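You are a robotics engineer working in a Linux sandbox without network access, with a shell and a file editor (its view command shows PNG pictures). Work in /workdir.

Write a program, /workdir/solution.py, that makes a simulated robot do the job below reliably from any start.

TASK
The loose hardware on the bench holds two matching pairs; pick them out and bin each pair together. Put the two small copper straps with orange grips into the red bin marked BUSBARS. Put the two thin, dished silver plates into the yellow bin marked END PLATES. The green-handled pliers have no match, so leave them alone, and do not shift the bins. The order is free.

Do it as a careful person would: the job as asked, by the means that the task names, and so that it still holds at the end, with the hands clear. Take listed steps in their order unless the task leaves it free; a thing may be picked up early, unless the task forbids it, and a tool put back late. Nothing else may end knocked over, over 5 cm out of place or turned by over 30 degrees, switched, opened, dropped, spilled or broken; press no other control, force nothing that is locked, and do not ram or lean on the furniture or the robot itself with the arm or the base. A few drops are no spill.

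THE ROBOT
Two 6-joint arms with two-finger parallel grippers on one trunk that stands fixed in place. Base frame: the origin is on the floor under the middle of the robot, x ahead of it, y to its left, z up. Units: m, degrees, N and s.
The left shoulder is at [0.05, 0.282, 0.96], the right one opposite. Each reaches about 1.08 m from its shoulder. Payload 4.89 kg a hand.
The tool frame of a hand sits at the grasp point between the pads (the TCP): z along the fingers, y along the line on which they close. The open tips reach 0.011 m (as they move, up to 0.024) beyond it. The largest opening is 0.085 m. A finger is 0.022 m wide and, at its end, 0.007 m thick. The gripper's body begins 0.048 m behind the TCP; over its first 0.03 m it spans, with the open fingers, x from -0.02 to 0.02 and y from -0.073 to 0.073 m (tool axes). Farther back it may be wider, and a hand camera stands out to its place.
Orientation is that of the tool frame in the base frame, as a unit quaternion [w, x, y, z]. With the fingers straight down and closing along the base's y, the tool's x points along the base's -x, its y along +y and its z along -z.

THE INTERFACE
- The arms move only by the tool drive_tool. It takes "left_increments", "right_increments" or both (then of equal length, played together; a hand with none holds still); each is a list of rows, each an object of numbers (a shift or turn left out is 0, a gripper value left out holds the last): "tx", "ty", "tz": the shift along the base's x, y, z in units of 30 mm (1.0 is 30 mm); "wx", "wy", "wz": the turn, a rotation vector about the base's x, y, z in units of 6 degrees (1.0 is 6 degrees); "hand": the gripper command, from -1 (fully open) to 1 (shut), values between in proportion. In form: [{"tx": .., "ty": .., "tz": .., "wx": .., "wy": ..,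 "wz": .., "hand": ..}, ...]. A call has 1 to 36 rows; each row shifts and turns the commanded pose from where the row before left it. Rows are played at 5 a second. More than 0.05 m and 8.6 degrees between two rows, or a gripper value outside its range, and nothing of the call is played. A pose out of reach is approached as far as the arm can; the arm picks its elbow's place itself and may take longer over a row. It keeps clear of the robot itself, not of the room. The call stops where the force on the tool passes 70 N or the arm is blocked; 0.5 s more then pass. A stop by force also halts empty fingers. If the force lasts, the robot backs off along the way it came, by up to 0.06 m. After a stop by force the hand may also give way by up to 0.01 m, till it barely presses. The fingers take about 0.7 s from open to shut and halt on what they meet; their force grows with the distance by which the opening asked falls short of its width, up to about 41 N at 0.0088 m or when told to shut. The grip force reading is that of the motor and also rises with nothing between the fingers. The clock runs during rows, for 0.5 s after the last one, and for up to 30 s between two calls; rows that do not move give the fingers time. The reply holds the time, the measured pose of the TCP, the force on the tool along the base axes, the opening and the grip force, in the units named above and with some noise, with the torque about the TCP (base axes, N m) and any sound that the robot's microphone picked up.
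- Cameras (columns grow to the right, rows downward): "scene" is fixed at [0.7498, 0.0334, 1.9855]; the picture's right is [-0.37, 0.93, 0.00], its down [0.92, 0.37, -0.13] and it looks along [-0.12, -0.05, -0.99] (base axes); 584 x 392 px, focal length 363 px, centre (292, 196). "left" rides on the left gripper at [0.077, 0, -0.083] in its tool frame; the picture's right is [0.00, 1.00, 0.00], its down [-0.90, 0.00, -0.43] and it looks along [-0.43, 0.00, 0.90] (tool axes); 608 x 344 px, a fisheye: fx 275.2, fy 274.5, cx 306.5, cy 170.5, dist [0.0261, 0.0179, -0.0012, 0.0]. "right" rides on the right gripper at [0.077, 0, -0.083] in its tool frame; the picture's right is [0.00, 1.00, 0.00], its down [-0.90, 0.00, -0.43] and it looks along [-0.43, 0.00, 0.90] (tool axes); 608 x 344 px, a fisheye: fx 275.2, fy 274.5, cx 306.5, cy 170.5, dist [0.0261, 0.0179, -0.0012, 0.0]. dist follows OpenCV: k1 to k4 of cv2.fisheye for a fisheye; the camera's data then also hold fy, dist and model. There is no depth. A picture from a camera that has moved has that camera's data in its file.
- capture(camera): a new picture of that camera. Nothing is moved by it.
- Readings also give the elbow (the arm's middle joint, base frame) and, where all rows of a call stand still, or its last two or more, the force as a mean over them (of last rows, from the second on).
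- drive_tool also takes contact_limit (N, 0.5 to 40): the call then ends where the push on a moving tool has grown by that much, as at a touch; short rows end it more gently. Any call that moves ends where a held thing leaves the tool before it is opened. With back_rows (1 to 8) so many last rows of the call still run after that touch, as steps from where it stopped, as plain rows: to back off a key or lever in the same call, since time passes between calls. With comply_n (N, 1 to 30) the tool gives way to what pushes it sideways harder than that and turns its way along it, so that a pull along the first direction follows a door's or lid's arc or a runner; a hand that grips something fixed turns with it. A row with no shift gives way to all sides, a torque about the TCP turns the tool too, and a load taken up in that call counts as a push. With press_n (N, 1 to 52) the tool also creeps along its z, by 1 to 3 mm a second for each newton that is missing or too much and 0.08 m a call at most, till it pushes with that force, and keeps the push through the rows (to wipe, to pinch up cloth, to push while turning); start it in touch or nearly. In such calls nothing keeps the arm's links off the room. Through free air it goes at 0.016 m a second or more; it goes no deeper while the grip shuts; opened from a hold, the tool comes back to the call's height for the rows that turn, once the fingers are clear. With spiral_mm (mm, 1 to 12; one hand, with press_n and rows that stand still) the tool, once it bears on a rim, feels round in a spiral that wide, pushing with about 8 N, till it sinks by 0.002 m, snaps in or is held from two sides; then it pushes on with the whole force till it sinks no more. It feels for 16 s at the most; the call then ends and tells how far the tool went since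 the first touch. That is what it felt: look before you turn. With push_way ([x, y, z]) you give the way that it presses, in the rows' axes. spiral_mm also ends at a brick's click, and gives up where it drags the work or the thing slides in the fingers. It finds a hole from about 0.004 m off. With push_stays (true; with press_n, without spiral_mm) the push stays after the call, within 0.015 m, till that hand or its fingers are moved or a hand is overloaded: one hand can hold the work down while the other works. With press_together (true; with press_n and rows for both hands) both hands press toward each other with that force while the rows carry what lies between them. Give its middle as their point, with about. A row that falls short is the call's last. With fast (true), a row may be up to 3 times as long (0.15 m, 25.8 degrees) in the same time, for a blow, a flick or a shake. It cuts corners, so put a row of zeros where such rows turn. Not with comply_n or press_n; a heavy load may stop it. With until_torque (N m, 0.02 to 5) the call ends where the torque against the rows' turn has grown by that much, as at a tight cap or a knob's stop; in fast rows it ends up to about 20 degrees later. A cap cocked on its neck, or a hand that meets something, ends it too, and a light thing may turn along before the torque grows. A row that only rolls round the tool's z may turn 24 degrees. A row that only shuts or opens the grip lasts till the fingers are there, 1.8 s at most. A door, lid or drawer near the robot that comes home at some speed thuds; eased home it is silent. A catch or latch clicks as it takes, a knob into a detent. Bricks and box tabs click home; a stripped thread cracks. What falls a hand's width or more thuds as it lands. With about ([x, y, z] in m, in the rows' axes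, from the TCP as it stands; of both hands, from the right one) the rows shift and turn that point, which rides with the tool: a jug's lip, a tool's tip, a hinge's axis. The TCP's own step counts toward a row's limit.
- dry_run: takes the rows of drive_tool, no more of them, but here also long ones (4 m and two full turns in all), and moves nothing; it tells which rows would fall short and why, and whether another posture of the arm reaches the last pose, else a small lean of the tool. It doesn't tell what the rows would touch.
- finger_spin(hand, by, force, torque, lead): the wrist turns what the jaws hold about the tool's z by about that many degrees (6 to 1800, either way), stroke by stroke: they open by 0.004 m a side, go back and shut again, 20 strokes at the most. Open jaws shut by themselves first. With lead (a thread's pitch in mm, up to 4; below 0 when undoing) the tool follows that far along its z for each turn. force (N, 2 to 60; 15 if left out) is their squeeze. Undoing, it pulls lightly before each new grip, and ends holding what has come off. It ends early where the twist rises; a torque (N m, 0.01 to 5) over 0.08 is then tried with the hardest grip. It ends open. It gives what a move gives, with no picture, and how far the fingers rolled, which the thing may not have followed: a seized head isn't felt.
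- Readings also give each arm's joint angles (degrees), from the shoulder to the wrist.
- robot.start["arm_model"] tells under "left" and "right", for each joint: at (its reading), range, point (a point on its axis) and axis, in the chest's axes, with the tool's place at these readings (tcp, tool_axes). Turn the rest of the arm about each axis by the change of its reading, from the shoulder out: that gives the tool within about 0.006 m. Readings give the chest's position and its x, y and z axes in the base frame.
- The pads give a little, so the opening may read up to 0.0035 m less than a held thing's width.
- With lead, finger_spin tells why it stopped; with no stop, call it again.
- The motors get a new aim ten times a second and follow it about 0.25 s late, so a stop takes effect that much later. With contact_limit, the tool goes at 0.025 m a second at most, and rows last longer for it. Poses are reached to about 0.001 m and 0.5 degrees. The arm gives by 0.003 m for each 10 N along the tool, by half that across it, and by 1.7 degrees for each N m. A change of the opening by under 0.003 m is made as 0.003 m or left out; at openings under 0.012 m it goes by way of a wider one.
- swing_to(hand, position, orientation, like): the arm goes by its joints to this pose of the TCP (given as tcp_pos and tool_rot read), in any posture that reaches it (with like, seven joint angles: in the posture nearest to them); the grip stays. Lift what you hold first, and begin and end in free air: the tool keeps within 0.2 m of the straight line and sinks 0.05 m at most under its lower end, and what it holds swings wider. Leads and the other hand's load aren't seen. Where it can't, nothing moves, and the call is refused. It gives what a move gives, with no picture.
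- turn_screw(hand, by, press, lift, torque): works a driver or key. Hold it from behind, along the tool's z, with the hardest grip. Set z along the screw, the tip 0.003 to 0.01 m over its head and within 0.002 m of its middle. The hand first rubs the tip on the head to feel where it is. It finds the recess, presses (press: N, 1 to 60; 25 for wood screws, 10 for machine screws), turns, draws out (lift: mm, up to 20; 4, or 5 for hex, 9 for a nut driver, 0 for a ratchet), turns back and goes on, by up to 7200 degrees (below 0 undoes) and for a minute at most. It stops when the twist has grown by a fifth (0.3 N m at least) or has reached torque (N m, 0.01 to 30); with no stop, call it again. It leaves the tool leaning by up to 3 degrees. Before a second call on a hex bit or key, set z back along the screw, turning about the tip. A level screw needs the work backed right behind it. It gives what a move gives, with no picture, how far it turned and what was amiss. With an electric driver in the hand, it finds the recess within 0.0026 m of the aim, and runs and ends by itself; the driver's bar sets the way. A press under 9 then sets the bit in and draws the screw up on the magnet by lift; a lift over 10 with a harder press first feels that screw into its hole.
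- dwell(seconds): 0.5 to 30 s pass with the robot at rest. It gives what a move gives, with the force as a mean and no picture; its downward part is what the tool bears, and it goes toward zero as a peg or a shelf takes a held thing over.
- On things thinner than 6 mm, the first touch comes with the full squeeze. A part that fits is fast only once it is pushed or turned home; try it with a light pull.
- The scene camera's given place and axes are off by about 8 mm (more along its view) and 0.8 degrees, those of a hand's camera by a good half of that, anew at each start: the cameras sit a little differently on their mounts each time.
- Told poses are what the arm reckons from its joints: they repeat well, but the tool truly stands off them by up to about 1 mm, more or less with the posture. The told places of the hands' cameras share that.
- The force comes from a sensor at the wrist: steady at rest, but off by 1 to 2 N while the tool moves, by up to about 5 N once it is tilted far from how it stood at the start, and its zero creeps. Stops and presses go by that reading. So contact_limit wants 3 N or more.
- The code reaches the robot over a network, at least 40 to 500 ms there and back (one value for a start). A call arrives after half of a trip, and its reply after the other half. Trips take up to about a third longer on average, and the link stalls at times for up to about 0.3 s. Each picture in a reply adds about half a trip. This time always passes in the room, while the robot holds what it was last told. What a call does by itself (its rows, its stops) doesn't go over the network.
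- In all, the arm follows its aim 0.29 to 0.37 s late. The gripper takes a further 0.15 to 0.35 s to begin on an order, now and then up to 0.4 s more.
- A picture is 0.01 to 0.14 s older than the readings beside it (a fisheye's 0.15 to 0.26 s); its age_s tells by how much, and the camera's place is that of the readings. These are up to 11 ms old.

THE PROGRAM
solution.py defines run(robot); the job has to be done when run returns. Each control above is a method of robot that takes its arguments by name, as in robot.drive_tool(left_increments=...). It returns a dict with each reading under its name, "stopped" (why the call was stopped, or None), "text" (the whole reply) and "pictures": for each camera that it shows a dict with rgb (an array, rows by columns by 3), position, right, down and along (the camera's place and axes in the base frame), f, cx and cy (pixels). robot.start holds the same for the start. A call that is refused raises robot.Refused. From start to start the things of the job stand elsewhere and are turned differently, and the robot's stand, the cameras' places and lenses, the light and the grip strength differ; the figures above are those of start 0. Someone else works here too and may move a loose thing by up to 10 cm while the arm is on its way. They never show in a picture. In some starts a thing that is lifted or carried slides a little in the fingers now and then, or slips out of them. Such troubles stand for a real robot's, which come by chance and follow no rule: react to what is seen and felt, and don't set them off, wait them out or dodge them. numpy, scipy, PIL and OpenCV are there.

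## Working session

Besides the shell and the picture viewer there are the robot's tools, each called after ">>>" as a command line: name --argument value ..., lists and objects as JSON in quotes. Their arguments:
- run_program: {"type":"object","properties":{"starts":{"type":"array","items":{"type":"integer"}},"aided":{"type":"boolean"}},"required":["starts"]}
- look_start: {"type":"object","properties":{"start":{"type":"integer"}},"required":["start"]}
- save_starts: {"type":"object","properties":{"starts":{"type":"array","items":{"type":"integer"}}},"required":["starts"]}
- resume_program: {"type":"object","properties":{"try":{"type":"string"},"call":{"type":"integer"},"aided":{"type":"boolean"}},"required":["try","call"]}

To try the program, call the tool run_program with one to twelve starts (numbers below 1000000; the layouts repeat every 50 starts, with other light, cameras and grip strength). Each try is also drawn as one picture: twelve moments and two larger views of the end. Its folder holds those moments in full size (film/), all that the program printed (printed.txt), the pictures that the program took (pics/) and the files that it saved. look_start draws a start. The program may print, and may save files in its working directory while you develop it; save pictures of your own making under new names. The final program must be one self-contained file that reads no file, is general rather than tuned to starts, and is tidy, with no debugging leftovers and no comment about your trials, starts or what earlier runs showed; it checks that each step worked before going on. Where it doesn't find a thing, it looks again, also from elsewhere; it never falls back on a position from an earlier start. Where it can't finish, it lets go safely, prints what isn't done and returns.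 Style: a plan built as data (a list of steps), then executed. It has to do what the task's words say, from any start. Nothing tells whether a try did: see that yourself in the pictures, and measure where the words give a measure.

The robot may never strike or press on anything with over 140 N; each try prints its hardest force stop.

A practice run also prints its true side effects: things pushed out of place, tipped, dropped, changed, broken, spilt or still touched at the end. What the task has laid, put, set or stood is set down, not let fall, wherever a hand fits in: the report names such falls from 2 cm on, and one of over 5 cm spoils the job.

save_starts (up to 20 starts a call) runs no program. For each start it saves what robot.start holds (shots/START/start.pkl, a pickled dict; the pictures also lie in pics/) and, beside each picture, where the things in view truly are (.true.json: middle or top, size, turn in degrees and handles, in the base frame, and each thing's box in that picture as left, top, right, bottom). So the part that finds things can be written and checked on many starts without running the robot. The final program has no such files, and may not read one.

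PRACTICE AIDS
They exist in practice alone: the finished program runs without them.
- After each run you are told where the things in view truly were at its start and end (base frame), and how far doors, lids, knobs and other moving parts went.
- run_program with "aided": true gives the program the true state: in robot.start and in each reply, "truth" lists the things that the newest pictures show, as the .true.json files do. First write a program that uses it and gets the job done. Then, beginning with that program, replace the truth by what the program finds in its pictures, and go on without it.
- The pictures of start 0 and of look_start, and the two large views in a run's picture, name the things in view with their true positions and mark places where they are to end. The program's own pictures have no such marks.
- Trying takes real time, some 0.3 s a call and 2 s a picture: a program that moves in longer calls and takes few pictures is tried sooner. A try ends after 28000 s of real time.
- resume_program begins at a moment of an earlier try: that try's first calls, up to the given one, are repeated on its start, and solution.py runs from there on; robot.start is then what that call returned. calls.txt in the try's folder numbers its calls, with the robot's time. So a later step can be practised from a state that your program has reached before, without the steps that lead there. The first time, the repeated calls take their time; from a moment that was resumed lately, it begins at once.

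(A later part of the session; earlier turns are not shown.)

```bash
cd /workdir; sed -n 1,300p dev/src/d_plan.py
```

```text
# ---------------------------------------------------------------- choosing poses and paths

Viewpoint = namedtuple('Viewpoint', 'cost side pose')
Pick = namedtuple('Pick', 'cost side hover pose opening width relay')
Place = namedtuple('Place', 'cost hover pose thing')
Slide = namedtuple('Slide', 'cost side hover pose path')
Hold = namedtuple('Hold', 'cost side skew roll perch')     # perch: where the plate goes, if not into the bin
Pinch = namedtuple('Pinch', 'cost side way_in pose way_up grip perch')
Lay = namedtuple('Lay', 'cost way across stages')

SLIDE_OPENING, PINCH_OPENING, RELEASE = 0.04, 0.045, 0.012
PLATE_KEPT = 0.030             # how far behind the edge an overhanging plate's middle stays
TURN_RATE = 190                # degrees that a plate follows the fingers for each metre it slides
RELAY_COST = 2.5               # of setting a plate down on the way to its bin
ENTRY_PITCH, STAND_PITCH, ENTRY_FOOT = 60, 52, 0.082
# While it is lowered, the plate's top end rests on the lower pad:
# the plate's slope, the hand's pitch, the opening, and how much of the pad lies under the plate.
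LOWERING = np.array([(46, 54, 0.030, 0.026), (38, 58, 0.040, 0.028), (30, 62, 0.045, 0.028),
                     (23, 66, 0.050, 0.026), (17, 72, 0.055, 0.016), (12, 76, 0.060, 0.005)])


def heading(v):
    return np.degrees(np.arctan2(v[..., 1], v[..., 0]))


def other(side):
    return 'left' if side == 'right' else 'right'


def frame_of(thing):
    """A loose thing's pose, at its middle."""
    return Pose(thing.point([0, 0, SIZE[thing.kind][2] / 2]), turn('z', thing.yaw))


def hull_of(kind):
    """Points on the edges of a loose thing, about its middle."""
    length, width, height = SIZE[kind]
    return np.vstack([outline(length, width, z, 0.012) for z in (-height / 2, height / 2)])


def backed(pose, distance):
    """The pose drawn back along the fingers."""
    return Pose(pose.p - np.asarray(distance)[..., None] * pose.R[..., 2], pose.R)


def between(a, b, count):
    """Poses on the straight way from a to b, without a itself."""
    share = np.linspace(0, 1, count + 1)[1:, None]
    swing = Rotation.from_matrix(b.R @ a.R.T).as_rotvec()
    return Pose(a.p + share * (b.p - a.p), Rotation.from_rotvec(share * swing).as_matrix() @ a.R)


def link_gap(side, joints, solids):
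    """Clearance of the forearm and wrist from the solids, the robot's beam and its other, parked arm."""
    base = shoulder(other(side))
    robot = [ROBOT_BEAM, Solid(base, (0.13, 0.2, 0.1), 0),
             Solid(base + [0.11, -0.083 * SIGN[side], 0], (0.09, 0.09, 0.45), 45)]
    return clearance(pose_for(side, np.nan_to_num(joints))[1], robot + solids) - LINK_RADIUS


def strain(side, pose):
    """A cost that grows toward the joint limits and is infinite beyond them."""
    left = slack(side, pose)
    return np.where(left > 0, ramp(left, 12, 0) ** 2, np.inf)


def effort(side, pose, now):
    """A small cost for the way from the arm's present joint angles."""
    return np.nan_to_num(np.abs(joints_for(side, pose) - now[side]).max(-1)) / 400


def shunned(world, side, pose):
    """A cost for poses like those that the arm has found no way to."""
    return sum(4 * ((norm((pose.p - end.p)[..., :2]) < 0.08) & (np.sum(pose.R * end.R, (-1, -2)) > 2.9))
               for arm, end in world.dead_ends if arm == side)


def crowding(gap, least, roomy):
    return np.where(gap > least, 2 * ramp(gap, roomy, least) ** 2, np.inf)


def cheapest(costs, *extras, bound=np.inf, batch=200):
    """Index and total of the best candidate; each dear extra(indices) is asked only where it can matter."""
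    order, best = np.argsort(costs), None
    for first in range(0, len(order), batch):
        some = order[first:first + batch]
        totals = costs[some]
        if not totals[0] < bound:
            break
        for extra in extras:
            some, totals = some[totals < bound], totals[totals < bound]
            totals = totals + (extra(some) if len(some) else 0)
        if len(some) and totals.min() < bound:
            best, bound = some[np.argmin(totals)], totals.min()
    return best, bound


def corners_of(points):
    return points[ConvexHull(points).vertices]


def best_of(options):
    return min((option for option in options if option), key=lambda option: option.cost, default=None)


def hover_over(world, side, pose, body, skip, least, rise=None):
    """The nearest pose back along the fingers, or along rise, that is clear of everything."""
    solids = world.solids(skip) + [world.bench()]
    for distance in np.arange(least, 0.3, 0.02):
        hover = backed(pose, distance) if rise is None else shifted(pose, distance * rise)
        if slack(side, hover) <= 0:
            return None
        if clearance(carried(hover, body), solids) > 0.027:
            return hover
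    return None


def plan_route(world, side, start, goal, body, skip=None):
    """Ways, as closely spaced poses, that take the hand with the points `body` through free air."""
    solids = world.solids(skip) + [world.bench()]
    needed = min(0.025, *(clearance(carried(pose, body), solids) - 0.004 for pose in (start, goal)))

    def raised(pose, height):
        inward = (shoulder(side) - pose.p) * [1, 1, 0]
        return shifted(pose, height * UP + inward * max(0.0, norm(inward) - 0.8))

    heights = sorted(itertools.product((0, 0.06, 0.12, 0.2), repeat=2), key=sum)
    stops = [[raised(pose, h) for pose, h in zip((start, goal), pair) if h] for pair in heights]
    stops += [vias[:1] + [Pose(np.array([0.55, (start.p[1] + goal.p[1]) / 2, 1.25]), DOWN)] + vias[1:]
              for vias in stops]
    for vias in stops:
        if any(slack(side, pose) <= 0 for pose in vias):
            continue
        corners = [joints_for(side, pose) for pose in [start] + vias + [goal]]
        joints = chain(corners, 1)
        poses = pose_for(side, joints)[0]
        if (clearance(carried(one(poses, np.s_[::3]), body), solids).min() > needed
                and link_gap(side, joints, solids).min() > min(0, link_gap(side, joints[0], solids) - 0.005)):
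            yield poses


def carry_paths(world, first, last, rng, count=6000):
    """Random broken lines in (x, y, z, yaw, share of the tilt): along the bench, up, and over to the goal."""
    def some(low, high, shape=()):
        return rng.uniform(low, high, (count, *shape))

    yaw = heading(first.R[:, 0])
    twist = wrap(heading(last.R[:, 0]) - yaw)
    twist = twist - 360 * np.sign(twist) * (some(0, 1) < 0.3)
    yaws = yaw + twist[:, None] * np.sort(np.clip(some(-0.6, 1.4, [3]), 0, 1)) + some(-45, 45, [1]) * (some(0, 1, [1]) < 0.6)
    tilts = np.sort(np.clip(some(-0.4, 1.4, [2]), 0, 1))
    low, high = first.p[2] + 0.18 * some(0, 1) ** 4, last.p[2] + some(-0.08, 0.03)
    y = first.p[1] + (last.p[1] - first.p[1]) * some(0, 1.3)
    foot = world.spots(some(0.08, 0.2), y)
    inward = first.p[:2] + some(0, 1, [1]) * (world.spots(some(0.1, 0.18), (4 * first.p[1] + y) / 5) - first.p[:2])
    over = foot + (last.p[:2] - foot) * np.minimum(some(0.5, 1.4, [1]), 1)
    corners = [(*first.p, yaw, 0), (*inward.T, low, yaw, 0), (*foot.T, low, yaws[:, 0], 0),
               (*foot.T, np.maximum(low, high), yaws[:, 1], tilts[:, 0]),
               (*over.T, np.maximum(high, last.p[2] - 0.04), yaws[:, 2], tilts[:, 1]), (*last.p, yaw + twist, 1)]
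    return np.stack([vectors(*corner, y)[:, :-1] for corner in corners], 1)


def fall_risk(world, thing, points):
    """How badly it might end if the thing slipped at these points: by its height and by what lies below."""
    depth, risk = world.depth(points), 0.2
    for below in world.things:
        if below is not thing and not world.is_binned(below):
            beside = np.abs(below.local(points)[..., :2]) - np.array(SIZE[below.kind][:2]) / 2
            if below.kind == BIN_FOR[thing.kind]:
                astray = ramp(beside.max(-1), -0.045, 0)
            else:
                risk = risk + ramp(beside.max(-1), 0.1, 0) * (4 if below.kind in BIN_FOR.values() else 0.7)
    risk = risk + 3 * ramp(depth, 0.13, 0.03) + 1.5 * ramp(depth, 0.17, LANE + 0.05)
    return 0.01 + astray * risk * (points[..., 2] - BENCH)


def plan_carry(world, side, start, goal, body, thing, grip):
    """A way for a held thing that keeps it low and unrolled until it rises to its bin; at most one."""
    first, last = compose(start, grip), compose(goal, grip)
    level, tilted = (turn('z', -heading(frame.R[:, 0])) @ frame.R for frame in (first, last))
    tilt = Rotation.from_matrix(tilted @ level.T).as_rotvec()
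    corners = carry_paths(world, first, last, np.random.default_rng(0))
    steps = np.diff(corners, axis=1)
    legs = np.maximum(norm(steps[..., :3]) / 0.03, norm(steps[..., 3:] * [1, np.degrees(norm(tilt))]) / 6)
    costs = fall_risk(world, thing, spaced(corners[..., :3], legs, 40)).mean(-1) * legs.sum(-1)
    solids = world.solids(thing) + [world.bench()]
    needed = min(0.022, *(clearance(carried(pose, body), solids) - 0.004 for pose in (start, goal)))

    def poses(some, count):
        path = spaced(corners[some], legs[some], count)
        tilts = Rotation.from_rotvec(path[..., 4].reshape(-1, 1) * tilt).as_matrix().reshape(*path.shape[:-1], 3, 3)
        return compose(Pose(path[..., :3], turn('z', path[..., 3]) @ tilts @ level), inverted(grip))

    def reach(some):
        way = poses(some, 50)
        joints = joints_for(side, way)
        leaps = np.nan_to_num(np.abs(np.diff(joints, axis=1))).max((1, 2))
        free = link_gap(side, joints, solids).min(1) > min(0.01, link_gap(side, joints[0, 0], solids) - 0.003)
        return np.where(free & (leaps < 25), 0.3 * strain(side, way).max(1), np.inf)

    def room(some, points=corners_of(body)):
        return np.where(clearance(carried(poses(some, 50), points), solids).min(1) > needed, 0, np.inf)

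    best, _ = cheapest(costs, reach, room, lambda some: room(some, body), batch=100)
    if best is not None:
        yield poses(best, 400)


def plan_viewpoint(world, side, points, now, body, avoid=()):
    """A pose from which the hand's camera has the points in sight, as steeply and closely as may be."""
    target = (points.min(0) + points.max(0)) / 2
    yaw, lean, distance, aim = grid(np.arange(0, 360, 15), [0, 12, 24, 36],
                                    np.arange(0.2, 0.55, 0.04), [6, 13, 20]).T
    outward = heading(target - shoulder(side))
    R = turn('z', outward) @ turn('y', -lean) @ turn('z', yaw - outward) @ DOWN
    eye = target + apply(R @ turn('y', -aim), -UP) * distance[:, None]
    poses = Pose(eye - apply(R, CAMERA), R)
    rays = (points - eye[:, None]) @ R
    pitch, sideways = heading(rays[..., [2, 0]] * [1, -1]), heading(vectors(rays[..., 2], np.abs(rays[..., 1])))
    unseen = np.mean((pitch < -6) | (pitch > 31) | (sideways > 48), -1)
    height, aside = eye[:, 2] - BENCH, norm(eye[:, :2] - target[:2])
    costs = 8 * unseen + 4 * (height + 2 * aside ** 2 / height) + strain(side, poses) + effort(side, poses, now)
    costs += shunned(world, side, poses) + sum(2 * ramp(norm(eye - earlier), 0.15, 0) for earlier in avoid)
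    solids = world.solids() + [world.bench()]
    best, cost = cheapest(costs, lambda i: crowding(clearance(carried(one(poses, i), body), solids), 0.03, 0.04))
    return None if best is None else Viewpoint(cost, side, one(poses, best))


def plan_place(world, side, strap, grip, width, bin_, now, bound=np.inf):
    """Where and how to set a held strap down: in the bin or, with none, where both arms reach it."""
    if bin_:
        floor = BENCH + BIN_FLOOR
        spots = bin_.point(grid(np.linspace(-0.05, 0.05, 5), np.linspace(-0.042, 0.042, 7),
                                BIN_FLOOR + np.array([0, 0.009, 0.018, 0.028])))
        yaws = bin_.yaw + grid([0, 180], [-40, -20, 0, 20, 40]).sum(1) + 90 * (abs(grip.R[1, 0]) < 0.7)
    else:
        floor = BENCH
        spots = world.spots(*grid([0.07, 0.11, 0.15], np.linspace(-0.25, 0.25, 11)).T)
        spots, yaws = np.column_stack([spots, np.full(len(spots), floor)]), np.arange(0, 360, 30)
    leans = np.vstack([[0, 0], grid([5, 10, 16, 22, 30], np.arange(0, 360, 45))])
    spot, yaw, lean = grid(*(np.arange(len(a)) for a in (spots, yaws, leans))).astype(int).T
    tilts = turn('z', leans[:, 1]) @ turn('y', leans[:, 0]) @ turn('z', -leans[:, 1])
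    hand = np.vstack([hand_points(width), finger_points(width + RELEASE), finger_points(width + RELEASE) * [1, -1, 1]])
    body = np.vstack([hand, carried(grip, hull_of('strap'))])
    height = 0.002 - (carried(inverted(grip), body) @ tilts[:, 2].T).min(0)[lean]
    middles = Pose(spots[spot] + height[:, None] * UP, turn('z', yaws)[yaw] @ tilts[lean])
    poses = compose(middles, inverted(grip))
    drop = middles.p[:, 2] - floor - SIZE['strap'][2] / 2
    costs = np.where(drop < 0.036, 60 * drop + 300 * np.maximum(0, drop - 0.015) + leans[lean, 0] / 30, np.inf)
    if not bin_:
        costs += 3 * np.abs(spots[spot, 1] - SIGN[side] * 0.1) + crowding(
            slack(other(side), Pose(spots + 0.02 * UP, DOWN))[spot], 0, 10)
    solids, corners = world.solids(strap, bin_), corners_of(body)

    def reach(some):
        pose = one(poses, some)
        return strain(side, pose) + strain(side, backed(pose, 0.19)) / 2 + effort(side, pose, now) + shunned(world, side, pose)

    def fits(some):
        return np.where(clearance(carried(one(poses, some), corners), solids) > 0.005, 0, np.inf)

    def room(some):
        sweep = carried(backed(one(poses, some), np.array([0, 0.02, 0.05, 0.09])[:, None]), body)
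        return crowding(clearance(sweep, solids).min(0), 0.005, 0.015)

    best, cost = cheapest(costs, reach, fits, room, bound=bound, batch=500)
    hover = best is not None and hover_over(world, side, one(poses, best), body, strap, 0.07)
    if not hover:
        return None
    laid = Thing('strap', middles.p[best, :2], heading(middles.R[best, :, 0]), 0.006, floor)
    return Place(cost, hover, one(poses, best), laid)


def strap_grasps(world, side, strap, now):
    """Ways to pinch a strap by its grip, across or end to end."""
    inside = world.bin_at(strap.xy)
    solids = world.solids(strap, inside, max(LANE, world.depth(strap.xy) + 0.095))
    picks = []
    for yaw, lean, roll, play in grid([0, 90, 180, 270], [0, -8, 8, -16, 16, -25, 25], [0, -10, 10], [0.024, 0.014]):
        across = yaw % 180 == 0
        width = SIZE['strap'][1] if across else GRIP_LENGTH
        R = turn('z', strap.yaw + yaw) @ turn('y', lean) @ turn('x', roll) @ DOWN
        hand = np.vstack([hand_points(width), hand_points(width + play)])
        height = (0.003 if across else TAB_HEIGHT + 0.002) - (hand @ R[2]).min()
        rise = (height - 0.008) / -R[2, 2]
        pose = Pose(strap.point([0, 0, 0.008]) - rise * R[:, 2], R)
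        cost = (0 if across else 1 + 6 * world.has_fallen) + abs(lean) / 40 + abs(roll) / 10 + 0.8 * (play < 0.02)
        cost += strain(side, pose) + effort(side, pose, now) + shunned(world, side, pose)
        if np.isfinite(cost) and (across or not roll):
            sweep = carried(backed(pose, np.array([0, 0.025, 0.06, 0.1])), hand)
            cost += crowding(clearance(sweep, solids).min(), 0.002, 0.015)
            hover = np.isfinite(cost) and hover_over(world, side, pose, hand, strap, 0.1)
            if hover:
                picks.append(Pick(cost, side, hover, pose, width + play, width, False))
    return picks


def plan_pick(world, strap, now):
    """The best grasp from which the strap gets into its bin; else one that brings it to the other arm."""
    grasps = sorted((pick for side in SIGN for pick in strap_grasps(world, side, strap, now)),
```

```bash
cd /workdir; sed -n 301,600p dev/src/d_plan.py
```

```text
                    key=lambda pick: pick.cost)
    best, bound, tried = None, np.inf, set()
    for pick in grasps:
        style = pick.side, pick.width, *pick.pose.R[2].round(3)
        if pick.cost + 0.3 < bound and style not in tried:
            tried.add(style)
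            grip = compose(inverted(pick.pose), frame_of(strap))
            place = plan_place(world, pick.side, strap, grip, pick.width, world.bin(BIN_FOR['strap']),
                               {pick.side: joints_for(pick.side, pick.pose)}, bound - pick.cost)
            if place:
                best, bound = pick._replace(cost=pick.cost + place.cost), pick.cost + place.cost
    return best or best_of(pick._replace(relay=True) for pick in grasps)


def plate_grip(skew, roll, bite):
    """The plate's pose in a hand that pinches its end: skewed in its plane, `bite` deep."""
    R = turn('z', skew) @ turn('y', 90) @ turn('z', roll)
    tool = Pose([-SIZE['plate'][0] / 2, 0, 0] + np.asarray(bite - tip_reach(0.006))[..., None] * R[..., 2], R)
    return inverted(tool)


def foot_frame(bin_, way, across, along, floor):
    """Frame at a standing plate's foot, facing the end wall; way is 1 for the front, -1 for the back."""
    return Pose(bin_.point([way * along, across, floor]), turn('z', bin_.yaw + 90 - 90 * way))


def standing(foot, pitch, grip):
    """The hand's pose when the plate in it stands on this foot at this pitch."""
    length, _, height = SIZE['plate']
    R = foot.R @ turn('y', pitch)
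    return compose(Pose(foot.p - apply(R, [length / 2, 0, -height / 2]), R), inverted(grip))


def propping(foot, grip, slope, pitch, opening, under, lean):
    """The open hand's pose when the plate's top end rests on its lower pad."""
    length, tool = SIZE['plate'][0], inverted(grip)
    aside = tool.p[1] - tool.R[1, 2] / tool.R[0, 2] * (tool.p[0] + length / 2)
    R = turn('z', lean) @ tool.R
    top = Pose(foot.p + apply(foot.R @ turn('y', slope), [-length, 0, 0]), foot.R @ turn('y', pitch))
    return compose(top, Pose([0, aside, opening / 2] + (under - tip_reach(opening)) * R[:, 2], R))


def wall_distance(way):
    return BIN_FRONT if way > 0 else BIN_BACK


def floor_under(world, point):
    """Height of the bin's floor at a point, with the plates that already lie there."""
    length, width, height = SIZE['plate']
    return BIN_FLOOR + height * sum(np.all(np.abs(plate.local(point)[:2]) < (length / 2, width / 2 + 0.03))
                                    for plate in world.of_kind('plate') if world.is_binned(plate))


def entry_poses(world, bin_, lay, grip):
    """The hand's poses with the plate's foot over the rim and on the floor, clear of the end wall."""
    floor = floor_under(world, bin_.point([lay.way * ENTRY_FOOT, lay.across, 0]))
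    return [standing(foot_frame(bin_, lay.way, lay.across, ENTRY_FOOT, z), ENTRY_PITCH, grip)
            for z in (0.18, floor)]


def plan_lay(world, side, plate, grip, ways=(1, -1)):
    """How to stand a held plate against an end wall of its bin and lower it as far as the hand fits."""
    bin_ = world.bin(BIN_FOR['plate'])
    solids = world.solids(plate, bin_)
    shut, options = hand_points(0.006), []
    for way, across in itertools.product(ways, (0, -0.008, 0.008)):
        lay = Lay(0, way, across, [])
        above, entered = entry_poses(world, bin_, lay, grip)
        foot = foot_frame(bin_, way, across, wall_distance(way) - 0.003, BIN_FLOOR)
        gripped = [above, *(shifted(entered, z * UP) for z in (0, 0.03, 0.06)), standing(foot, STAND_PITCH, grip)]
        gripped = Pose(*map(np.array, zip(*gripped)))
        cost = abs(across) * 40 + strain(side, gripped).max()
        if not np.isfinite(cost):
            continue
        cost += crowding(clearance(carried(gripped, shut), solids).min(), 0.004, 0.012)
        for spread, lean in itertools.product((0, 1, 2), (0, -10, 10)):
            stages, tight = [], 0.02 * abs(lean)
            for i, stage in enumerate(LOWERING):
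                stage = np.append(stage, 0) + np.array([0, 3 * spread, 0.011 * spread, 0, lean]) * min(1, i / 3)
                pose = propping(foot, grip, *stage)
                leaving = Pose(*map(np.array, zip(pose, *way_out(pose))))
                gap = clearance(carried(leaving, hand_points(stage[2])), solids).min()
                if gap < 0.005 or slack(side, leaving).min() <= 0:
                    break
                stages.append(stage)
                tight = max(tight, 0.02 * abs(lean) + 0.3 * crowding(gap, 0.005, 0.012) + 0.5 * strain(side, leaving).max())
                options.append(Lay(cost + tight + 0.15 * spread + (stage[0] / 20) ** 2, way, across, list(stages)))
    return best_of(option for option in options if np.isfinite(option.cost))


def way_out(pose):
    """Poses by which the hand slips out from under a lowered plate and leaves the bin."""
    clear = backed(pose, 0.035)
    return [clear] + [Pose(np.array([*clear.p[:2], BENCH + z]), pose.R) for z in (0.16, 0.22)]


def pinch_costs(world, side, middles, skew, roll):
    """Costs, poses, starting shifts and bites for pinching plates that lie at these poses."""
    bites = np.array([0.031, 0.027, 0.023, 0.019])[:, None]
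    poses = compose(middles, inverted(plate_grip(np.full(bites.shape, skew), roll, bites)))
    poses = Pose(poses.p, np.broadcast_to(poses.R, poses.p.shape + (3,)))
    hand = np.vstack([hand_points(0.006), hand_points(PINCH_OPENING)])
    costs = 40 * (0.031 - bites) + crowding(clearance(carried(poses, hand), [world.bench()]), 0.005, 0.012)
    costs = costs + strain(side, poses) + crowding(link_gap(side, joints_for(side, poses), [world.bench()]), 0, 0.02)
    best = np.argmin(costs, 0), np.arange(len(middles.p))
    poses, costs, bites = one(poses, best), costs[best], bites[best[0], 0]
    along_edge = np.array([world.edge[1], 1, 0])
    starts = np.stack(np.broadcast_arrays(-(bites[:, None] + 0.018) * poses.R[..., 2],
                                          0.09 * along_edge, -0.09 * along_edge))
    begun = Pose(poses.p + starts, np.broadcast_to(poses.R, starts.shape + (3,)))
    extra = [[0], [0.3], [0.3]] + 0.5 * strain(side, begun) + 0.5 * strain(side, shifted(begun, 0.12 * UP))
    extra += crowding(link_gap(side, joints_for(side, begun), [world.bench()]), 0, 0.01) + shunned(world, side, begun)
    best = np.argmin(extra, 0), np.arange(len(middles.p))
    return costs + extra[best], poses, starts[best], bites


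def pinch_at(world, plate, middle, hold):
    """How to pinch the plate, or let go of it, where it overhangs at this pose; None if that cannot be."""
    costs, poses, starts, bites = pinch_costs(world, hold.side, Pose(middle.p[None], middle.R[None]), hold.skew, hold.roll)
    pose, grip, solids = one(poses, 0), plate_grip(hold.skew, hold.roll, bites[0]), world.solids(plate)
    start = shifted(pose, starts[0])
    if np.isinf(costs[0]) or clearance(carried(between(start, pose, 4), hand_points(PINCH_OPENING)), solids).min() < 0.005:
        return None
    loose = shifted(pose, 0.012 * UP)
    for inward, rise in [(0.06, 0.045), (0.03, 0.045), (0.04, 0.09), (0, 0.045), (0, 0.12)]:
        lifted = shifted(pose, [inward, 0, rise])
        way = between(loose, lifted, 6)
        if (slack(hold.side, way).min() > 0 and link_gap(hold.side, joints_for(hold.side, way), [world.bench()]).min() > inward / 4
                and clearance(carried(way, hand_points(0.006)), [world.bench()]).min() > 0.006 + inward / 10
                and clearance(carried(way, carried(grip, hull_of('plate'))), solids).min() > 0.008 + inward / 4):
            above, lookout = shifted(start, 0.12 * UP), shifted(pose, 0.12 * UP)
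            sideways = abs(starts[0, 1]) > 0.08 and slack(hold.side, lookout) > 0
            way_in = [lookout if sideways else above, above, start]
            return Pinch(hold.cost + costs[0], hold.side, way_in, pose, [loose, lifted], grip, hold.perch)
    return None


def plan_pinch(world, plate, holds):
    middle = frame_of(Thing('plate', plate.xy, wrap(plate.yaw, 180)))
    pinches = sorted(filter(None, (pinch_at(world, plate, middle, hold) for hold in holds)), key=lambda pinch: pinch.cost)
    return next((pinch for pinch in pinches if pinch.perch or plan_lay(world, pinch.side, plate, pinch.grip)), None)


def edge_spots(world):
    """Poses of a plate that overhangs, all along the edge."""
    ys, yaws = grid(np.arange(-0.54, 0.481, 0.03), np.arange(-30, 31, 5)).T
    return Pose(np.column_stack([world.spots(PLATE_KEPT, ys), np.full(len(ys), BENCH + 0.003)]), turn('z', yaws))


def spot_costs(world, plate, spots, holds):
    """For each spot, the cost of taking the plate from there by the best of these holds."""
    costs = np.min([hold.cost + pinch_costs(world, hold.side, spots, hold.skew, hold.roll)[0] for hold in holds], 0)
    gap = clearance(carried(spots, outline(*SIZE['plate'][:2], 0, 0.012)), world.solids(plate))
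    ys = spots.p[:, 1]
    return costs + crowding(gap, 0.008, 0.02) + np.abs(ys - world.bin(BIN_FOR['plate']).xy[1]) + 2 * ramp(np.abs(ys), 0.25, 0.55)


def crosses_joint(world, ys, yaws):
    """Whether a plate on each path slides onto another bench top, on whose rim it would catch."""
    if world.joint is None:
        return np.zeros(ys.shape[:-1], bool)
    (length, width, _), angle = SIZE['plate'], np.radians(yaws)
    extent = (length * np.abs(np.sin(angle)) + width * np.abs(np.cos(angle))) / 2
    beyond = np.stack([extent + ys - world.joint, extent - ys + world.joint])
    least, margin = np.minimum.accumulate(beyond, -1), 0.009
    return np.any((least < margin) & (beyond > -margin) & (beyond > least + 0.002), (0, -1))


def plan_holds(world, plate):
    """Ways to hold the plate: those that get it into its bin, and those that carry it along the edge for them."""
    holds, spots = [], edge_spots(world)
    for side, skew, roll in itertools.product(SIGN, (0, -10, 10, -20, 20, -30, 30), (90, -90)):
        lay = plan_lay(world, side, plate, plate_grip(skew, roll, 0.028))
        if lay:
            holds.append(Hold(lay.cost + abs(skew) / 20, side, skew, roll, None))
    holds = sorted(holds, key=lambda hold: hold.cost)[:10]
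    if not holds:
        return []
    direct, ys, yaws = spot_costs(world, plate, spots, holds), spots.p[:, 1], heading(spots.R[..., 0])
    good = np.argsort(direct)[:80]
    shift, twist = ys[good] - ys[:, None], yaws[good] - yaws[:, None]
    onward = direct[good] + 0.5 * (np.abs(shift) + np.abs(twist) > 0) + 3 * np.abs(shift) + np.abs(twist) / 50
    onward[crosses_joint(world, vectors(ys[:, None] - 0.012 * np.sign(shift), ys[good]), vectors(yaws[:, None], yaws[good]))] = np.inf
    for side, skew, roll in itertools.product(SIGN, (0, -15, 15, -30, 30), (90, -90)):
        hold = Hold(abs(skew) / 20, side, skew, roll, None)
        costs = spot_costs(world, plate, spots, [hold]) + onward.min(1)
        costs[norm(spots.p[:, :2] - plate.xy) < 0.07] = np.inf
        best = np.argmin(costs)
        perch = np.isfinite(costs[best]) and pinch_at(world, plate, one(spots, best), hold)
        if perch:
            holds.append(hold._replace(cost=costs[best] + RELAY_COST, perch=perch))
    return holds


def slide_paths(world, plate, goals, rng, count=20000, points=40):
    """Random broken lines from the plate to the goals (y, yaw), turning it no faster than it follows."""
    goal = rng.integers(len(goals), size=count)
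    end = world.spots(PLATE_KEPT, goals[goal, 0])
    twist = wrap(goals[goal, 1] - plate.yaw, 180)
    bends = rng.integers(4, size=count)
    spread = rng.uniform(0.03, 0.2, count)
    corners = [np.broadcast_to(plate.xy, end.shape)]
    for i in range(3):
        y = plate.xy[1] + (end[:, 1] - plate.xy[1]) * rng.random(count) + spread * rng.uniform(-1, 1, count)
        via = world.spots(rng.uniform(PLATE_KEPT + 0.008, 0.18, count), y)
        corners.append(np.where((i < bends)[:, None], via, corners[-1]))
    corners = np.stack(corners + [end], 1)
    legs = norm(np.diff(corners, axis=1))
    length = legs.sum(1)
    gone = np.linspace(0, 1, points) * length[:, None]
    needed = np.abs(twist) / TURN_RATE
    span = needed + (length - needed) * rng.random(count)
    begin = (length - span) * rng.random(count)
    turned = twist[:, None] * np.clip((gone - begin[:, None]) / (span[:, None] + 1e-9), 0, 1)
    costs = np.where(length >= needed, 2.5 * length + 0.15 * bends + 0.4 * needed / (span + 1e-9), np.inf)
    return goal, costs, spaced(corners, legs, points), plate.yaw + turned


def plan_slide(world, plate, holds, now):
    """A way to slide a plate, under two fingertips, to where it overhangs and can be pinched."""
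    spots = edge_spots(world)
    goals = vectors(spots.p[:, 1], heading(spots.R[..., 0]))
    worth = spot_costs(world, plate, spots, holds)
    worth[crosses_joint(world, vectors(plate.xy[1], goals[:, 0] + 0.03 * np.sign(plate.xy[1] - goals[:, 0])),
                        np.full((len(goals), 2), plate.yaw)) & (np.abs(goals[:, 0] - plate.xy[1]) > 0.12)] = np.inf
    good = np.flatnonzero(worth < worth.min() + 8)
    if not len(good):
        return None
    goal, costs, xy, yaw = slide_paths(world, plate, goals[good], np.random.default_rng(0))
    step = norm(xy[:, 1] - xy[:, 0])
    gone = step[:, None] * np.arange(xy.shape[1])
    costs += worth[good][goal] + 5 * step * ramp(world.depth(xy), 0.07, PLATE_KEPT).sum(1)
    costs[crosses_joint(world, xy[..., 1], yaw)] = np.inf
    solids = world.solids(plate, room=max(LANE, world.depth(plate.xy) + 0.095))
    footprint = outline(*SIZE['plate'][:2], 0, 0.012)
    hand, slides = hand_points(SLIDE_OPENING), []
    for side, flip in itertools.product(SIGN, (90, -90)):
        fingers = Pose((0.003 + tip_reach(SLIDE_OPENING)) * UP, turn('z', flip) @ DOWN)
        pose = compose(frame_of(plate), fingers)
        hover = slack(side, pose) > 0 and hover_over(world, side, pose, hand, plate, 0.12)
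        if not hover or clearance(carried(backed(pose, np.array([0, 0.03])), hand), solids).min() < 0.002:
            continue
        body = np.vstack([footprint, carried(fingers, hand[np.abs(hand[:, 0]) > 0.045])])

        def frames(some):
            return Pose(vectors(xy[some, :, 0], xy[some, :, 1], BENCH + 0.003), turn('z', yaw[some]))

        def reach(some):
            poses = compose(frames(some), fingers)
            leaps = np.nan_to_num(np.abs(np.diff(joints_for(side, poses), axis=1))).max((1, 2))
            return np.where(leaps < 60, strain(side, poses).max(1), np.inf)

        def room(some):
            gap = clearance(carried(frames(some), body), solids)
            eased = gap + np.maximum(0, 0.02 - gap[:, :1] - 0.2 * gone[some])
            return crowding(np.where(gap < np.minimum(gap[:, :1], 0.004) - 0.002, 0, eased).min(1), 0.006, 0.02)

        best, cost = cheapest(costs, reach, room, bound=min([np.inf] + [slide.cost for slide in slides]))
        if best is not None:
            path = compose(frames(best), fingers)
            slides.append(Slide(cost + effort(side, pose, now) + shunned(world, side, pose), side, hover, pose, path))
    return best_of(slides)


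def plan_fetch(world, plate, now, patience=1.0):
    """The next thing to do with a plate: a Pinch, unless a Slide is better by more than `patience`."""
    holds = plan_holds(world, plate)
    pinch = plan_pinch(world, plate, holds)
    if not holds or pinch and pinch.cost < holds[0].cost + patience:
        return pinch
    slide = plan_slide(world, plate, holds, now)
    return pinch if pinch and (not slide or pinch.cost < slide.cost + patience) else slide
```

```bash
cd /workdir; cat dev/src/f_job.py; cat dev/debug.py
```

```text
# ---------------------------------------------------------------- the job

Step = namedtuple('Step', 'action thing')
ROUNDS = 20
TRUSTED = 0.0055               # doubt up to which a thing needs no closer look
PRESS = 12                     # force with which the fingertips slide a plate
STRETCH = 10                   # rows of a slide between two looks


def park_pose(side):
    return Pose(np.array([0.35, -0.58 * SIGN[side], 1.22]), DOWN)


def has_moved(thing, earlier, distance, angle):
    period = 180 if thing.kind in BIN_FOR else 360
    return norm(thing.xy - earlier.xy) > distance or abs(wrap(thing.yaw - earlier.yaw, period)) > angle


def correction(thing, earlier):
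    """The motion that takes a thing from where it was believed to be to where it is."""
    R = turn('z', wrap(thing.yaw - earlier.yaw, 180))
    return Pose(thing.point([0, 0, 0]) - R @ earlier.point([0, 0, 0]), R)


def put(thing, middle):
    """Notes that a thing should now lie at this pose."""
    thing.xy, thing.yaw, thing.doubt = middle.p[:2], heading(middle.R[:, 0]), 0.01


def required(plan, what):
    if not plan:
        raise Setback(f'found no way to {what}')
    return plan


class Job:
    """Looks at the bench, makes a list of steps and works through it, until nothing is left to do."""

    def __init__(self, robot):
        self.robot = robot
        self.arms = {side: Arm(robot, side) for side in SIGN}
        self.world = World()
        self.setbacks = Counter()
        self.hard_to_see = set()

    # -------- moving

    def joints(self):
        return {side: arm.joints for side, arm in self.arms.items()}

    def holder(self):
        return next((arm for arm in self.arms.values() if arm.load), None)

    def travel(self, arm, goal):
        arm.withdraw()
        if is_near(arm.pose, goal, 0.02, 7):
            if not is_near(arm.pose, goal, 0.002, 1):
                arm.move(goal)
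            return
        trip = self.world, arm.side, arm.pose, goal, arm.body()
        ways = itertools.chain(plan_carry(*trip, arm.load.thing, arm.load.grip) if arm.load else [],
                               plan_route(*trip, arm.load and arm.load.thing))
        for poses in (thinned(way, 0.03, 6) for way in itertools.islice(ways, 8)):
            if arm.can_follow(poses):
                arm.follow(poses)
                arm.wait()
                if not is_near(arm.pose, goal, 0.012, 4):
                    break
                return
        self.world.dead_ends.append((arm.side, goal))
        raise Setback(f'found no free way for the {arm.side} arm')

    def park(self, arm):
        self.travel(arm, park_pose(arm.side))
        arm.grip(OPEN)

    def reach(self, side, pose, opening=OPEN):
        """Brings an empty hand to a pose in free air, with the other arm out of the way."""
        self.park(self.arms[other(side)])
        arm = self.arms[side]
        arm.withdraw()
        arm.grip(opening)
        self.travel(arm, pose)
        return arm

    # -------- looking

    def look(self, arm):
        return self.world.learn(arm.view())

    def viewpoint(self, points, avoid):
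        return best_of(plan_viewpoint(self.world, side, points, self.joints(), hand_points(OPEN), avoid)
                       for side in SIGN)

    def look_at(self, points, avoid=()):
        """Looks at the points with whichever hand does it best; returns the things seen."""
        viewpoint = self.viewpoint(points, avoid)
        return self.look(self.reach(viewpoint.side, viewpoint.pose)) if viewpoint else {}

    def inspect(self, thing):
        """Looks closely at a thing and, if it is not there, around it from two other places."""
        length, width, height = SIZE[thing.kind]
        tried = []
        for margin in (0.04, 0.2, 0.2):
            seen = self.look_at(thing.point(outline(length + margin, width + margin, height, 0.04)), tried)
            if thing in seen and thing.doubt < (TRUSTED if margin < 0.1 else 2 * TRUSTED):
                return True
            tried += [carried(arm.pose, CAMERA[None])[0] for arm in self.arms.values()]
        self.world.refute(thing)
        return False

    def find_again(self, thing):
        if not self.inspect(thing):
            raise Setback(f'the {thing.kind} is not where it was')

    def confirm(self, arm, thing, distance, angle):
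        """Whether the hand's camera shows the thing where it was believed to be."""
        earlier = replace(thing)
        sighting = self.look(arm).get(thing)
        if has_moved(thing, earlier, distance, angle):
            return False
        if sighting and not has_moved(sighting, earlier, distance, angle) or (thing, distance) in self.hard_to_see:
            return True
        self.find_again(thing)
        if not has_moved(thing, earlier, distance, angle):
            self.hard_to_see.add((thing, distance))
        return False

    def survey(self):
        """An overview, a close look at all that is uncertain, and a search for whatever is missing."""
        world = self.world
        for arm in self.arms.values():
            self.park(arm)
        world.learn(View(self.robot.capture(camera='scene')['pictures']['scene']))
        patches = [(depth, y) for depth in (0.12, 0.38) for y in (0, 0.3, -0.3, 0.6, -0.6)]
        looked = set()
        while True:
            unsure = [thing for thing in world.things if thing.doubt > TRUSTED and thing not in looked
                      and not world.is_binned(thing)]
            if unsure:
                looked.add(unsure[0])
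                self.inspect(unsure[0])
            elif world.missing() and patches:
                self.look_at(Thing('patch', world.spots(*patches.pop(0)), 0).point(outline(0.26, 0.34, 0, 0.05)))
            else:
                break

    # -------- straps

    def pick(self, strap):
        for _ in range(5):
            pick = required(plan_pick(self.world, strap, self.joints()), 'grasp a strap')
            arm, planned = self.reach(pick.side, pick.hover), replace(strap)
            if not self.confirm(arm, strap, 0.005, 4):
                continue
            hover, pose = (compose(correction(strap, planned), pose) for pose in (pick.hover, pick.pose))
            grip = compose(inverted(pose), frame_of(strap))
            arm.move(hover, opening=pick.opening)
            arm.way_back = [hover]
            arm.approach(pose)
            if self.confirm(arm, strap, 0.01, 12):
                arm.take(strap, grip, pick, pick.width, SIZE['strap'][2])
                arm.way_back = [hover_over(self.world, arm.side, pose, arm.body(), strap, 0.035) or hover]
                arm.withdraw()
                return
        raise Setback('the strap does not stay in one place')

    def set_down(self, strap, aside=False):
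        """Sets the held strap into its bin, or aside on the bench if only the other arm gets it there."""
        arm = self.holder()
        bin_ = None if aside or arm.load.source.relay else self.world.bin(BIN_FOR['strap'])
        for _ in range(3):
            place = required(plan_place(self.world, arm.side, strap, arm.load.grip, arm.load.width, bin_,
                                        self.joints()), 'set the strap down')
            self.travel(arm, place.hover)
            planned = bin_ and replace(bin_)
            self.look(arm)
            if not bin_ or not has_moved(bin_, planned, 0.005, 3):
                break
        else:
            raise Setback('the red bin does not stay in one place')
        arm.way_back = [place.hover]
        arm.approach(backed(place.pose, 0.015))
        if not arm.move(place.pose, 0.002, 3):
            arm.move(shifted(place.pose, -0.008 * UP), 0.002, 3)
        strap.xy, strap.yaw, strap.doubt, strap.base = astuple(place.thing)[1:]
        arm.release(arm.load.width + RELEASE)
        arm.withdraw()

    # -------- plates

    def slide(self, plate):
        """Slides the plate to the edge, anew if need be, until it lies right for a pinch."""
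        world, surveyed = self.world, False
        for attempt in range(12):
            slide = required(plan_fetch(world, plate, self.joints(), 1 + attempt / 4), 'get a plate to the edge')
            if isinstance(slide, Pinch):
                return
            planned = {thing: replace(thing) for thing in world.things}
            if not surveyed:
                surveyed = True
                self.look_at(carried(one(slide.path, np.s_[::8]), outline(0.16, 0.2, 0, 0.1)).reshape(-1, 3))
                if any(thing not in planned or has_moved(thing, planned[thing], 0.008, 6) for thing in world.things):
                    continue
            arm = self.reach(slide.side, slide.hover)
            if not self.confirm(arm, plate, 0.007, 5) or has_moved(plate, planned[plate], 0.008, 5):
                continue
            pose = compose(correction(plate, planned[plate]), slide.pose)
            arm.move(shifted(pose, (slide.hover.p - pose.p)[2] * UP), opening=SLIDE_OPENING)
            arm.way_back = [arm.pose]
            arm.approach(shifted(pose, 0.014 * UP))
            if self.confirm(arm, plate, 0.009, 8):
                arm.touch(pose, 0.005, 0.005, 4)
                self.drag(arm, plate, thinned(slide.path, 0.008, 3))
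                arm.withdraw()
                arm.grip(OPEN)
                self.confirm(arm, plate, 0.03, 30)
        raise Setback('the plate does not come to lie at the edge')

    def drag(self, arm, plate, poses):
        """Draws the plate along under the fingertips, stretch by stretch, while it keeps up with them."""
        seat, done = compose(inverted(arm.pose), frame_of(plate)), 0
        while done < len(poses.p):
            stretch = one(poses, np.s_[done:done + STRETCH])
            arm.drag(stretch, PRESS)
            arm.way_back = [shifted(arm.pose, height * UP) for height in (0.015, 0.12)]
            distance, angle = gap_between(stretch, arm.pose)
            done += np.argmin(distance + angle / 400) + 1
            put(plate, compose(arm.pose, seat))
            expected = replace(plate)
            if plate not in self.look(arm) or has_moved(plate, expected, 0.009, 9):
                return

    def pinch(self, plate):
        for _ in range(3):
            pinch = required(plan_pinch(self.world, plate, plan_holds(self.world, plate)), 'pinch a plate')
            arm, planned = self.reach(pinch.side, pinch.way_in[0], PINCH_OPENING), replace(plate)
            if self.confirm(arm, plate, 0.015, 10):
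                break
            self.find_again(plate)
        else:
            raise Setback('the plate does not stay in one place')
        plate.xy, plate.yaw = planned.xy, planned.yaw
        _, above, start = pinch.way_in
        arm.move(above)
        arm.way_back = [above]
        arm.approach(start, 8)
        arm.way_back = [start, above]
        arm.approach(pinch.pose)
        arm.take(plate, pinch.grip, pinch, SIZE['plate'][2])
        arm.way_back = list(pinch.way_up)
        arm.withdraw()

    def perch(self, plate, pinch):
        """Sets the held plate down at the edge, by the reverse of a pinch."""
        arm = self.holder()
        self.travel(arm, pinch.way_up[1])
        arm.way_back = pinch.way_up[1:]
        arm.approach(pinch.way_up[0], 4)
        arm.touch(pinch.pose, 0.012, 0.008)
        put(plate, compose(arm.pose, arm.load.grip))
        arm.release(PINCH_OPENING)
        arm.way_back = pinch.way_in[:0:-1]
        arm.withdraw()

    def lay(self, plate):
        """Stands the held plate on the bin's floor by an end wall, then lowers it on the opened hand."""
        arm, world = self.holder(), self.world
        bin_, grip = world.bin(BIN_FOR['plate']), arm.load.grip
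        if arm.load.source.perch:
            return self.perch(plate, arm.load.source.perch)
        for _ in range(3):
            lay = required(plan_lay(world, arm.side, plate, grip), 'lay the plate into its bin')
            above, entered = entry_poses(world, bin_, lay, grip)
            self.travel(arm, above)
            planned = replace(bin_)
            self.look(arm)
            if not has_moved(bin_, planned, 0.005, 3):
                break
        else:
            raise Setback('the yellow bin does not stay in one place')
        above, entered = entry_poses(world, bin_, lay, grip)
        arm.move(above)
        arm.way_back = [above]
        arm.approach(shifted(entered, 0.025 * UP), 4)
        longer = arm.touch(entered, 0.025, 0.012) / np.sin(np.radians(ENTRY_PITCH))
        grip = shifted(grip, longer * grip.R[:, 0])
        along = wall_distance(lay.way) - 0.005
        floor = floor_under(world, bin_.point([lay.way * along, lay.across, 0]))
        foot = foot_frame(bin_, lay.way, lay.across, along, floor)
        stood = standing(foot, STAND_PITCH, grip)
        arm.way_back = [shifted(entered, 0.03 * UP), above]
        arm.move(shifted(arm.pose, 0.008 * UP))
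        arm.approach(shifted(stood, 0.008 * UP), 4)
        foot = shifted(foot, arm.touch(stood, 0.012, 0.012) * UP)
        lying = bin_.point([lay.way * (along - SIZE['plate'][0] / 2), lay.across, floor])
        plate.xy, plate.yaw, plate.doubt, plate.base = lying[:2], bin_.yaw, 0.01, lying[2]
        arm.release(0.02)
        for stage in lay.stages:
            arm.way_back = way_out(arm.pose)
            arm.move(propping(foot, grip, *stage), 0.005, opening=stage[2])
        clear, *arm.way_back = way_out(arm.pose)
        arm.move(clear, 0.004)
        arm.withdraw()

    # -------- the plan and its execution

    def check(self, thing):
        """Looks whether the thing lies where it was put, and whether that is its bin."""
        if thing.kind == 'plate' and self.world.is_binned(thing):
            tried = []
            for _ in range(3):
                viewpoint = required(self.viewpoint(thing.point(outline(0.18, 0.12, 0.05, 0.04)), tried), 'see into the bin')
                view = self.reach(viewpoint.side, viewpoint.pose).view()
                self.world.learn(view)
                if shows_metal(view, thing):
                    return
                tried.append(view.eye)
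            self.world.refute(thing)
            raise Setback('the plate is not to be seen in its bin')
        self.find_again(thing)

    def make_plan(self):
        """The steps for all that is left: straps first, as they clear the bench for sliding the plates."""
        world = self.world
        actions = {'strap': (self.pick, self.set_down, self.check),
                   'plate': (self.slide, self.pinch, self.lay, self.check)}
        things = [thing for kind, colour in BIN_FOR.items() if world.bin(colour) for thing in world.unsorted(kind)]

        def order(thing):
            if thing.kind == 'strap':
                return self.setbacks[thing] // 2, 0, world.depth(thing.xy)
            fetch = len(things) == PAIR and plan_fetch(world, thing, self.joints())
            return self.setbacks[thing] // 2, 1, fetch.cost if fetch else 100 - thing.xy[1]

        return [Step(action, thing) for thing in sorted(things, key=order) for action in actions[thing.kind]]

    def let_go(self):
        """Gets both hands into free air, with whatever they hold set back on the bench."""
        for arm in self.arms.values():
            arm.withdraw()
        arm = self.holder()
        if arm and arm.load.thing.kind == 'strap':
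            self.set_down(arm.load.thing, aside=True)
        elif arm:
            self.perch(arm.load.thing, arm.load.source)

    def execute(self, plan):
        """Works through the steps, until a thing has only been handed on toward its bin."""
        for step in plan:
            try:
                step.action(step.thing)
            except Setback:
                self.setbacks[step.thing] += 1
                for thing in self.world.unsorted(step.thing.kind):
                    thing.doubt = max(thing.doubt, 0.01)
                raise
            if step.action == self.check and not self.world.is_binned(step.thing):
                self.setbacks[step.thing] += 1
                return

    def work(self):
        for rounds_left in range(ROUNDS, -2, -1):
            try:
                self.let_go()
                self.survey()
                plan = self.make_plan() if rounds_left > 0 else []
                if not plan:
                    break
                self.execute(plan)
            except Setback as setback:
                print(f'Looking again: {setback}.')
                if isinstance(setback, Slip):
                    self.world.things.remove(setback.thing)
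                    self.world.has_fallen |= setback.thing.kind == 'strap'

    def report(self):
        for kind, colour in BIN_FOR.items():
            count = self.world.count_binned(kind)
            print(f'{"Done" if count >= PAIR else "NOT DONE"}: {count} of {PAIR} {kind}s are in the {colour} bin.')


def run(robot):
    job = Job(robot)
    job.work()
    job.report()


# ======================= development wrapper =======================
import pickle, time, traceback
np.set_printoptions(suppress=True, precision=3, linewidth=200)
_G = dict(truth=[], n=0, t=0, all={})
def _conv(ts):
    L = []
    for t in ts:
        if 'yaw' not in t: continue
        k = {'copper busbar': 'strap', 'pliers': 'pliers', 'end plate': 'plate', 'parts bin': 'bin'}.get(t['name'], t['name'])
        L.append((k, np.array(t['centre']), t['yaw'] - (90 if k == 'bin' else 0), t.get('tilt', 0)))
    return L
class _Robot:
    def __init__(s, r): s.r = r; s.start = r.start; s.Refused = r.Refused
    def __getattr__(s, name):
        def call(**kw):
            rep = getattr(s.r, name)(**kw); _G['n'] += 1
            if 't' in rep: _G['t'] = rep['t']
            if name == 'capture':
                _G['truth'] = rep.get('truth', []); _G['cam'] = kw['camera']; _G['pic'] = _G.get('pic', 0) + 1
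            if rep.get('stopped'): print('      [%d] stop: %s' % (_G['n'], rep['stopped'].replace('the force on the tool changed by as much as was asked', 'TOUCH').split(';')[0][:110]))
            if name == 'dry_run' and 'fall short' in rep['text']: print('      [%d] dry: %s' % (_G['n'], rep['text'][:200]))
            return rep
        return call
_View_init = View.__init__
def _vi(self, picture, mount=None, hidden=()):
    _View_init(self, picture, mount, hidden)
    self.dbg = dict(picture={k: v for k, v in picture.items() if k != 'rgb'}, mount=mount, hidden=hidden, truth=_G['truth'], call=_G['n'], pic=_G['pic'], cam=_G['cam'])
View.__init__ = _vi
_learn = World.learn
_LOG = []
def _dl(self, view):
    job = _G['job']; arm = job.arms.get(view.dbg['cam'])
    view.dbg.update(edge=self.edge, joint=self.joint, edges=list(self.edges), joints=list(self.joints), things=[astuple(t) for t in self.things], stage=_G.get('stage'),
                    tool=arm and tuple(arm.pose), opening=arm and arm.opening, load=arm and arm.load and (arm.load.thing.kind, tuple(arm.load.grip)))
    _LOG.append(view.dbg)
    T = _conv(_G['truth']); t0 = time.process_time()
    if USE_TRUTH and view.calibrated and T:
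        if view.upright and view.eye[2] > BENCH + 0.2: self.learn_bench(view)
        seen = {}; held = arm.load and carried(arm.pose, arm.load.grip.p[None])[0]
        for kind in SIZE:
            F = []
            for k, c, yaw, tilt in T:
                if k == 'bin' and kind in ('red', 'yellow'):
                    o = self.bin(kind)
                    if o is None or norm(o.xy - c[:2]) > 0.11: continue
                elif k != kind: continue
                if abs(c[2] - BENCH) > 0.04 and k != 'bin': continue
                inb = k != 'bin' and self.bin_at(c[:2])
                if k == 'plate' and inb: continue
                F.append(Thing(kind, c[:2].copy(), yaw, 0.003, BENCH + (BIN_FLOOR if inb else 0)))
            seen |= self.merge(view, F, 0.14)
    else:
        seen = _learn(self, view)
    out = []
    for t in seen.values():
        c = [x for x in T if x[0] == (t.kind if t.kind not in ('red', 'yellow') else 'bin')]
        c = min(c, key=lambda x: norm(x[1][:2] - t.xy), default=None)
        if c is not None and norm(c[1][:2] - t.xy) < 0.08:
            e = (t.xy - c[1][:2]) * 1000
            if USE_TRUTH and view.calibrated and t is not _G.get('thing'): continue
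            out.append('%s(%.3f,%.3f,%.0f e%.0f,%.0f,%.0f d%.1f)' % (t.kind, *t.xy, t.yaw, *e, wrap(t.yaw - c[2], 180 if t.kind in BIN_FOR else 360), t.doubt * 1000))
        else: out.append('%s(%.3f,%.3f,%.0f %sd%.1f)' % (t.kind, *t.xy, t.yaw, 'NOTRUTH ' if T else '', t.doubt * 1000))
    if view.dbg['cam'] == 'scene' and _G['n'] > 20: out = out[:0] + ['(%d things)' % len(self.things)]
    print('    [%d] look %s h%.2f e%.3f/%.3f j%.3f %s cpu%.1f' % (_G['n'], view.dbg['cam'], view.eye[2] - BENCH, *self.edge[:2], self.joint or 0, ' '.join(out), time.process_time() - t0))
    if arm and arm.load and T:
        want = compose(arm.pose, arm.load.grip); c = [x for x in T if x[0] == arm.load.thing.kind]
        c = min(c, key=lambda x: norm(x[1] - want.p), default=None)
        if c is not None: print('        in hand: off (tool axes, mm)', ((c[1] - want.p) @ arm.pose.R * 1000).round(1), 'yaw', c[2], 'want %.0f' % heading(want.R[:, 0]), 'tilt', c[3], 'want %.0f' % np.degrees(np.arccos(abs(want.R[2, 2]))))
    return seen
World.learn = _dl
def _trace(cls, name):
    f = getattr(cls, name)
    def g(self, *a, **k):
        th = a[0] if a and isinstance(a[0], Thing) else None
        print('[%d] t=%.0f %s %s' % (_G['n'], _G['t'], name, '%s %s %.0f' % (th.kind, th.xy, th.yaw) if th else ''))
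        _G['stage'] = name; _G['thing'] = th
        return f(self, *a, **k)
    setattr(cls, name, g)
for _n in 'survey pick set_down slide pinch lay check inspect perch'.split(): _trace(Job, _n)
def _timed(name, show):
    f = globals()[name]
    def g(*a, **k):
        t0 = time.process_time(); r = f(*a, **k)
        print('    %s %s cpu%.1f' % (name, show(r) if r else r, time.process_time() - t0)); return r
    globals()[name] = g
_lean = lambda p: np.degrees(np.arccos(np.clip(-p.R[2, 2], -1, 1)))
_timed('plan_pick', lambda r: '%s cost %.2f w %.3f op %.3f lean %.0f relay %s' % (r.side, r.cost, r.width, r.opening, _lean(r.pose), r.relay))
_timed('plan_slide', lambda r: '%s cost %.2f len %.2f to %s turn %.0f' % (r.side, r.cost, norm(np.diff(r.path.p, axis=0)).sum(), r.path.p[-1, :2], heading((r.path.R[-1] @ r.path.R[0].T)[:, 0])))
_timed('plan_pinch', lambda r: '%s cost %.2f psi %.0f from %s grip %s' % (r.side, r.cost, heading(r.pose.R[:, 2]), r.way_in[2].p - r.pose.p, r.grip.p) + (' RELAY %s' % r.perch.pose.p if r.perch else ''))
_touch = Arm.touch
def _dt(self, *a, **k):
    try: r = _touch(self, *a, **k)
    finally: print('    [%d] touch %.1f mm' % (_G['n'], (self.pose.p[2] - a[0].p[2]) * 1000))
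    return r
Arm.touch = _dt
_take = Arm.take
def _dk(self, *a):
    try: _take(self, *a)
    finally: print('    [%d] take opening %.4f' % (_G['n'], self.opening))
Arm.take = _dk
_ji = Job.__init__
def _dj(self, robot): _ji(self, robot); _G['job'] = self
Job.__init__ = _dj
_run = run
def run(robot):
    try: _run(_Robot(robot))
    except Exception: traceback.print_exc(file=__import__('sys').stdout)
    print('end t=%.0f calls %d pics %d cpu %.0f' % (_G['t'], _G['n'], _G.get('pic', 0), time.process_time()))
    pickle.dump(_LOG, open('views.pkl', 'wb'))
import builtins as _b
_OUT = []
def print(*a, **k):
    s = ' '.join(map(str, a)); _OUT.append(s)
    if s.startswith(('Looking', 'Done', 'NOT', 'end')): _b.print(s)
    if s.startswith('end'): open('log.txt', 'w').write('\n'.join(_OUT) + '\n')
```

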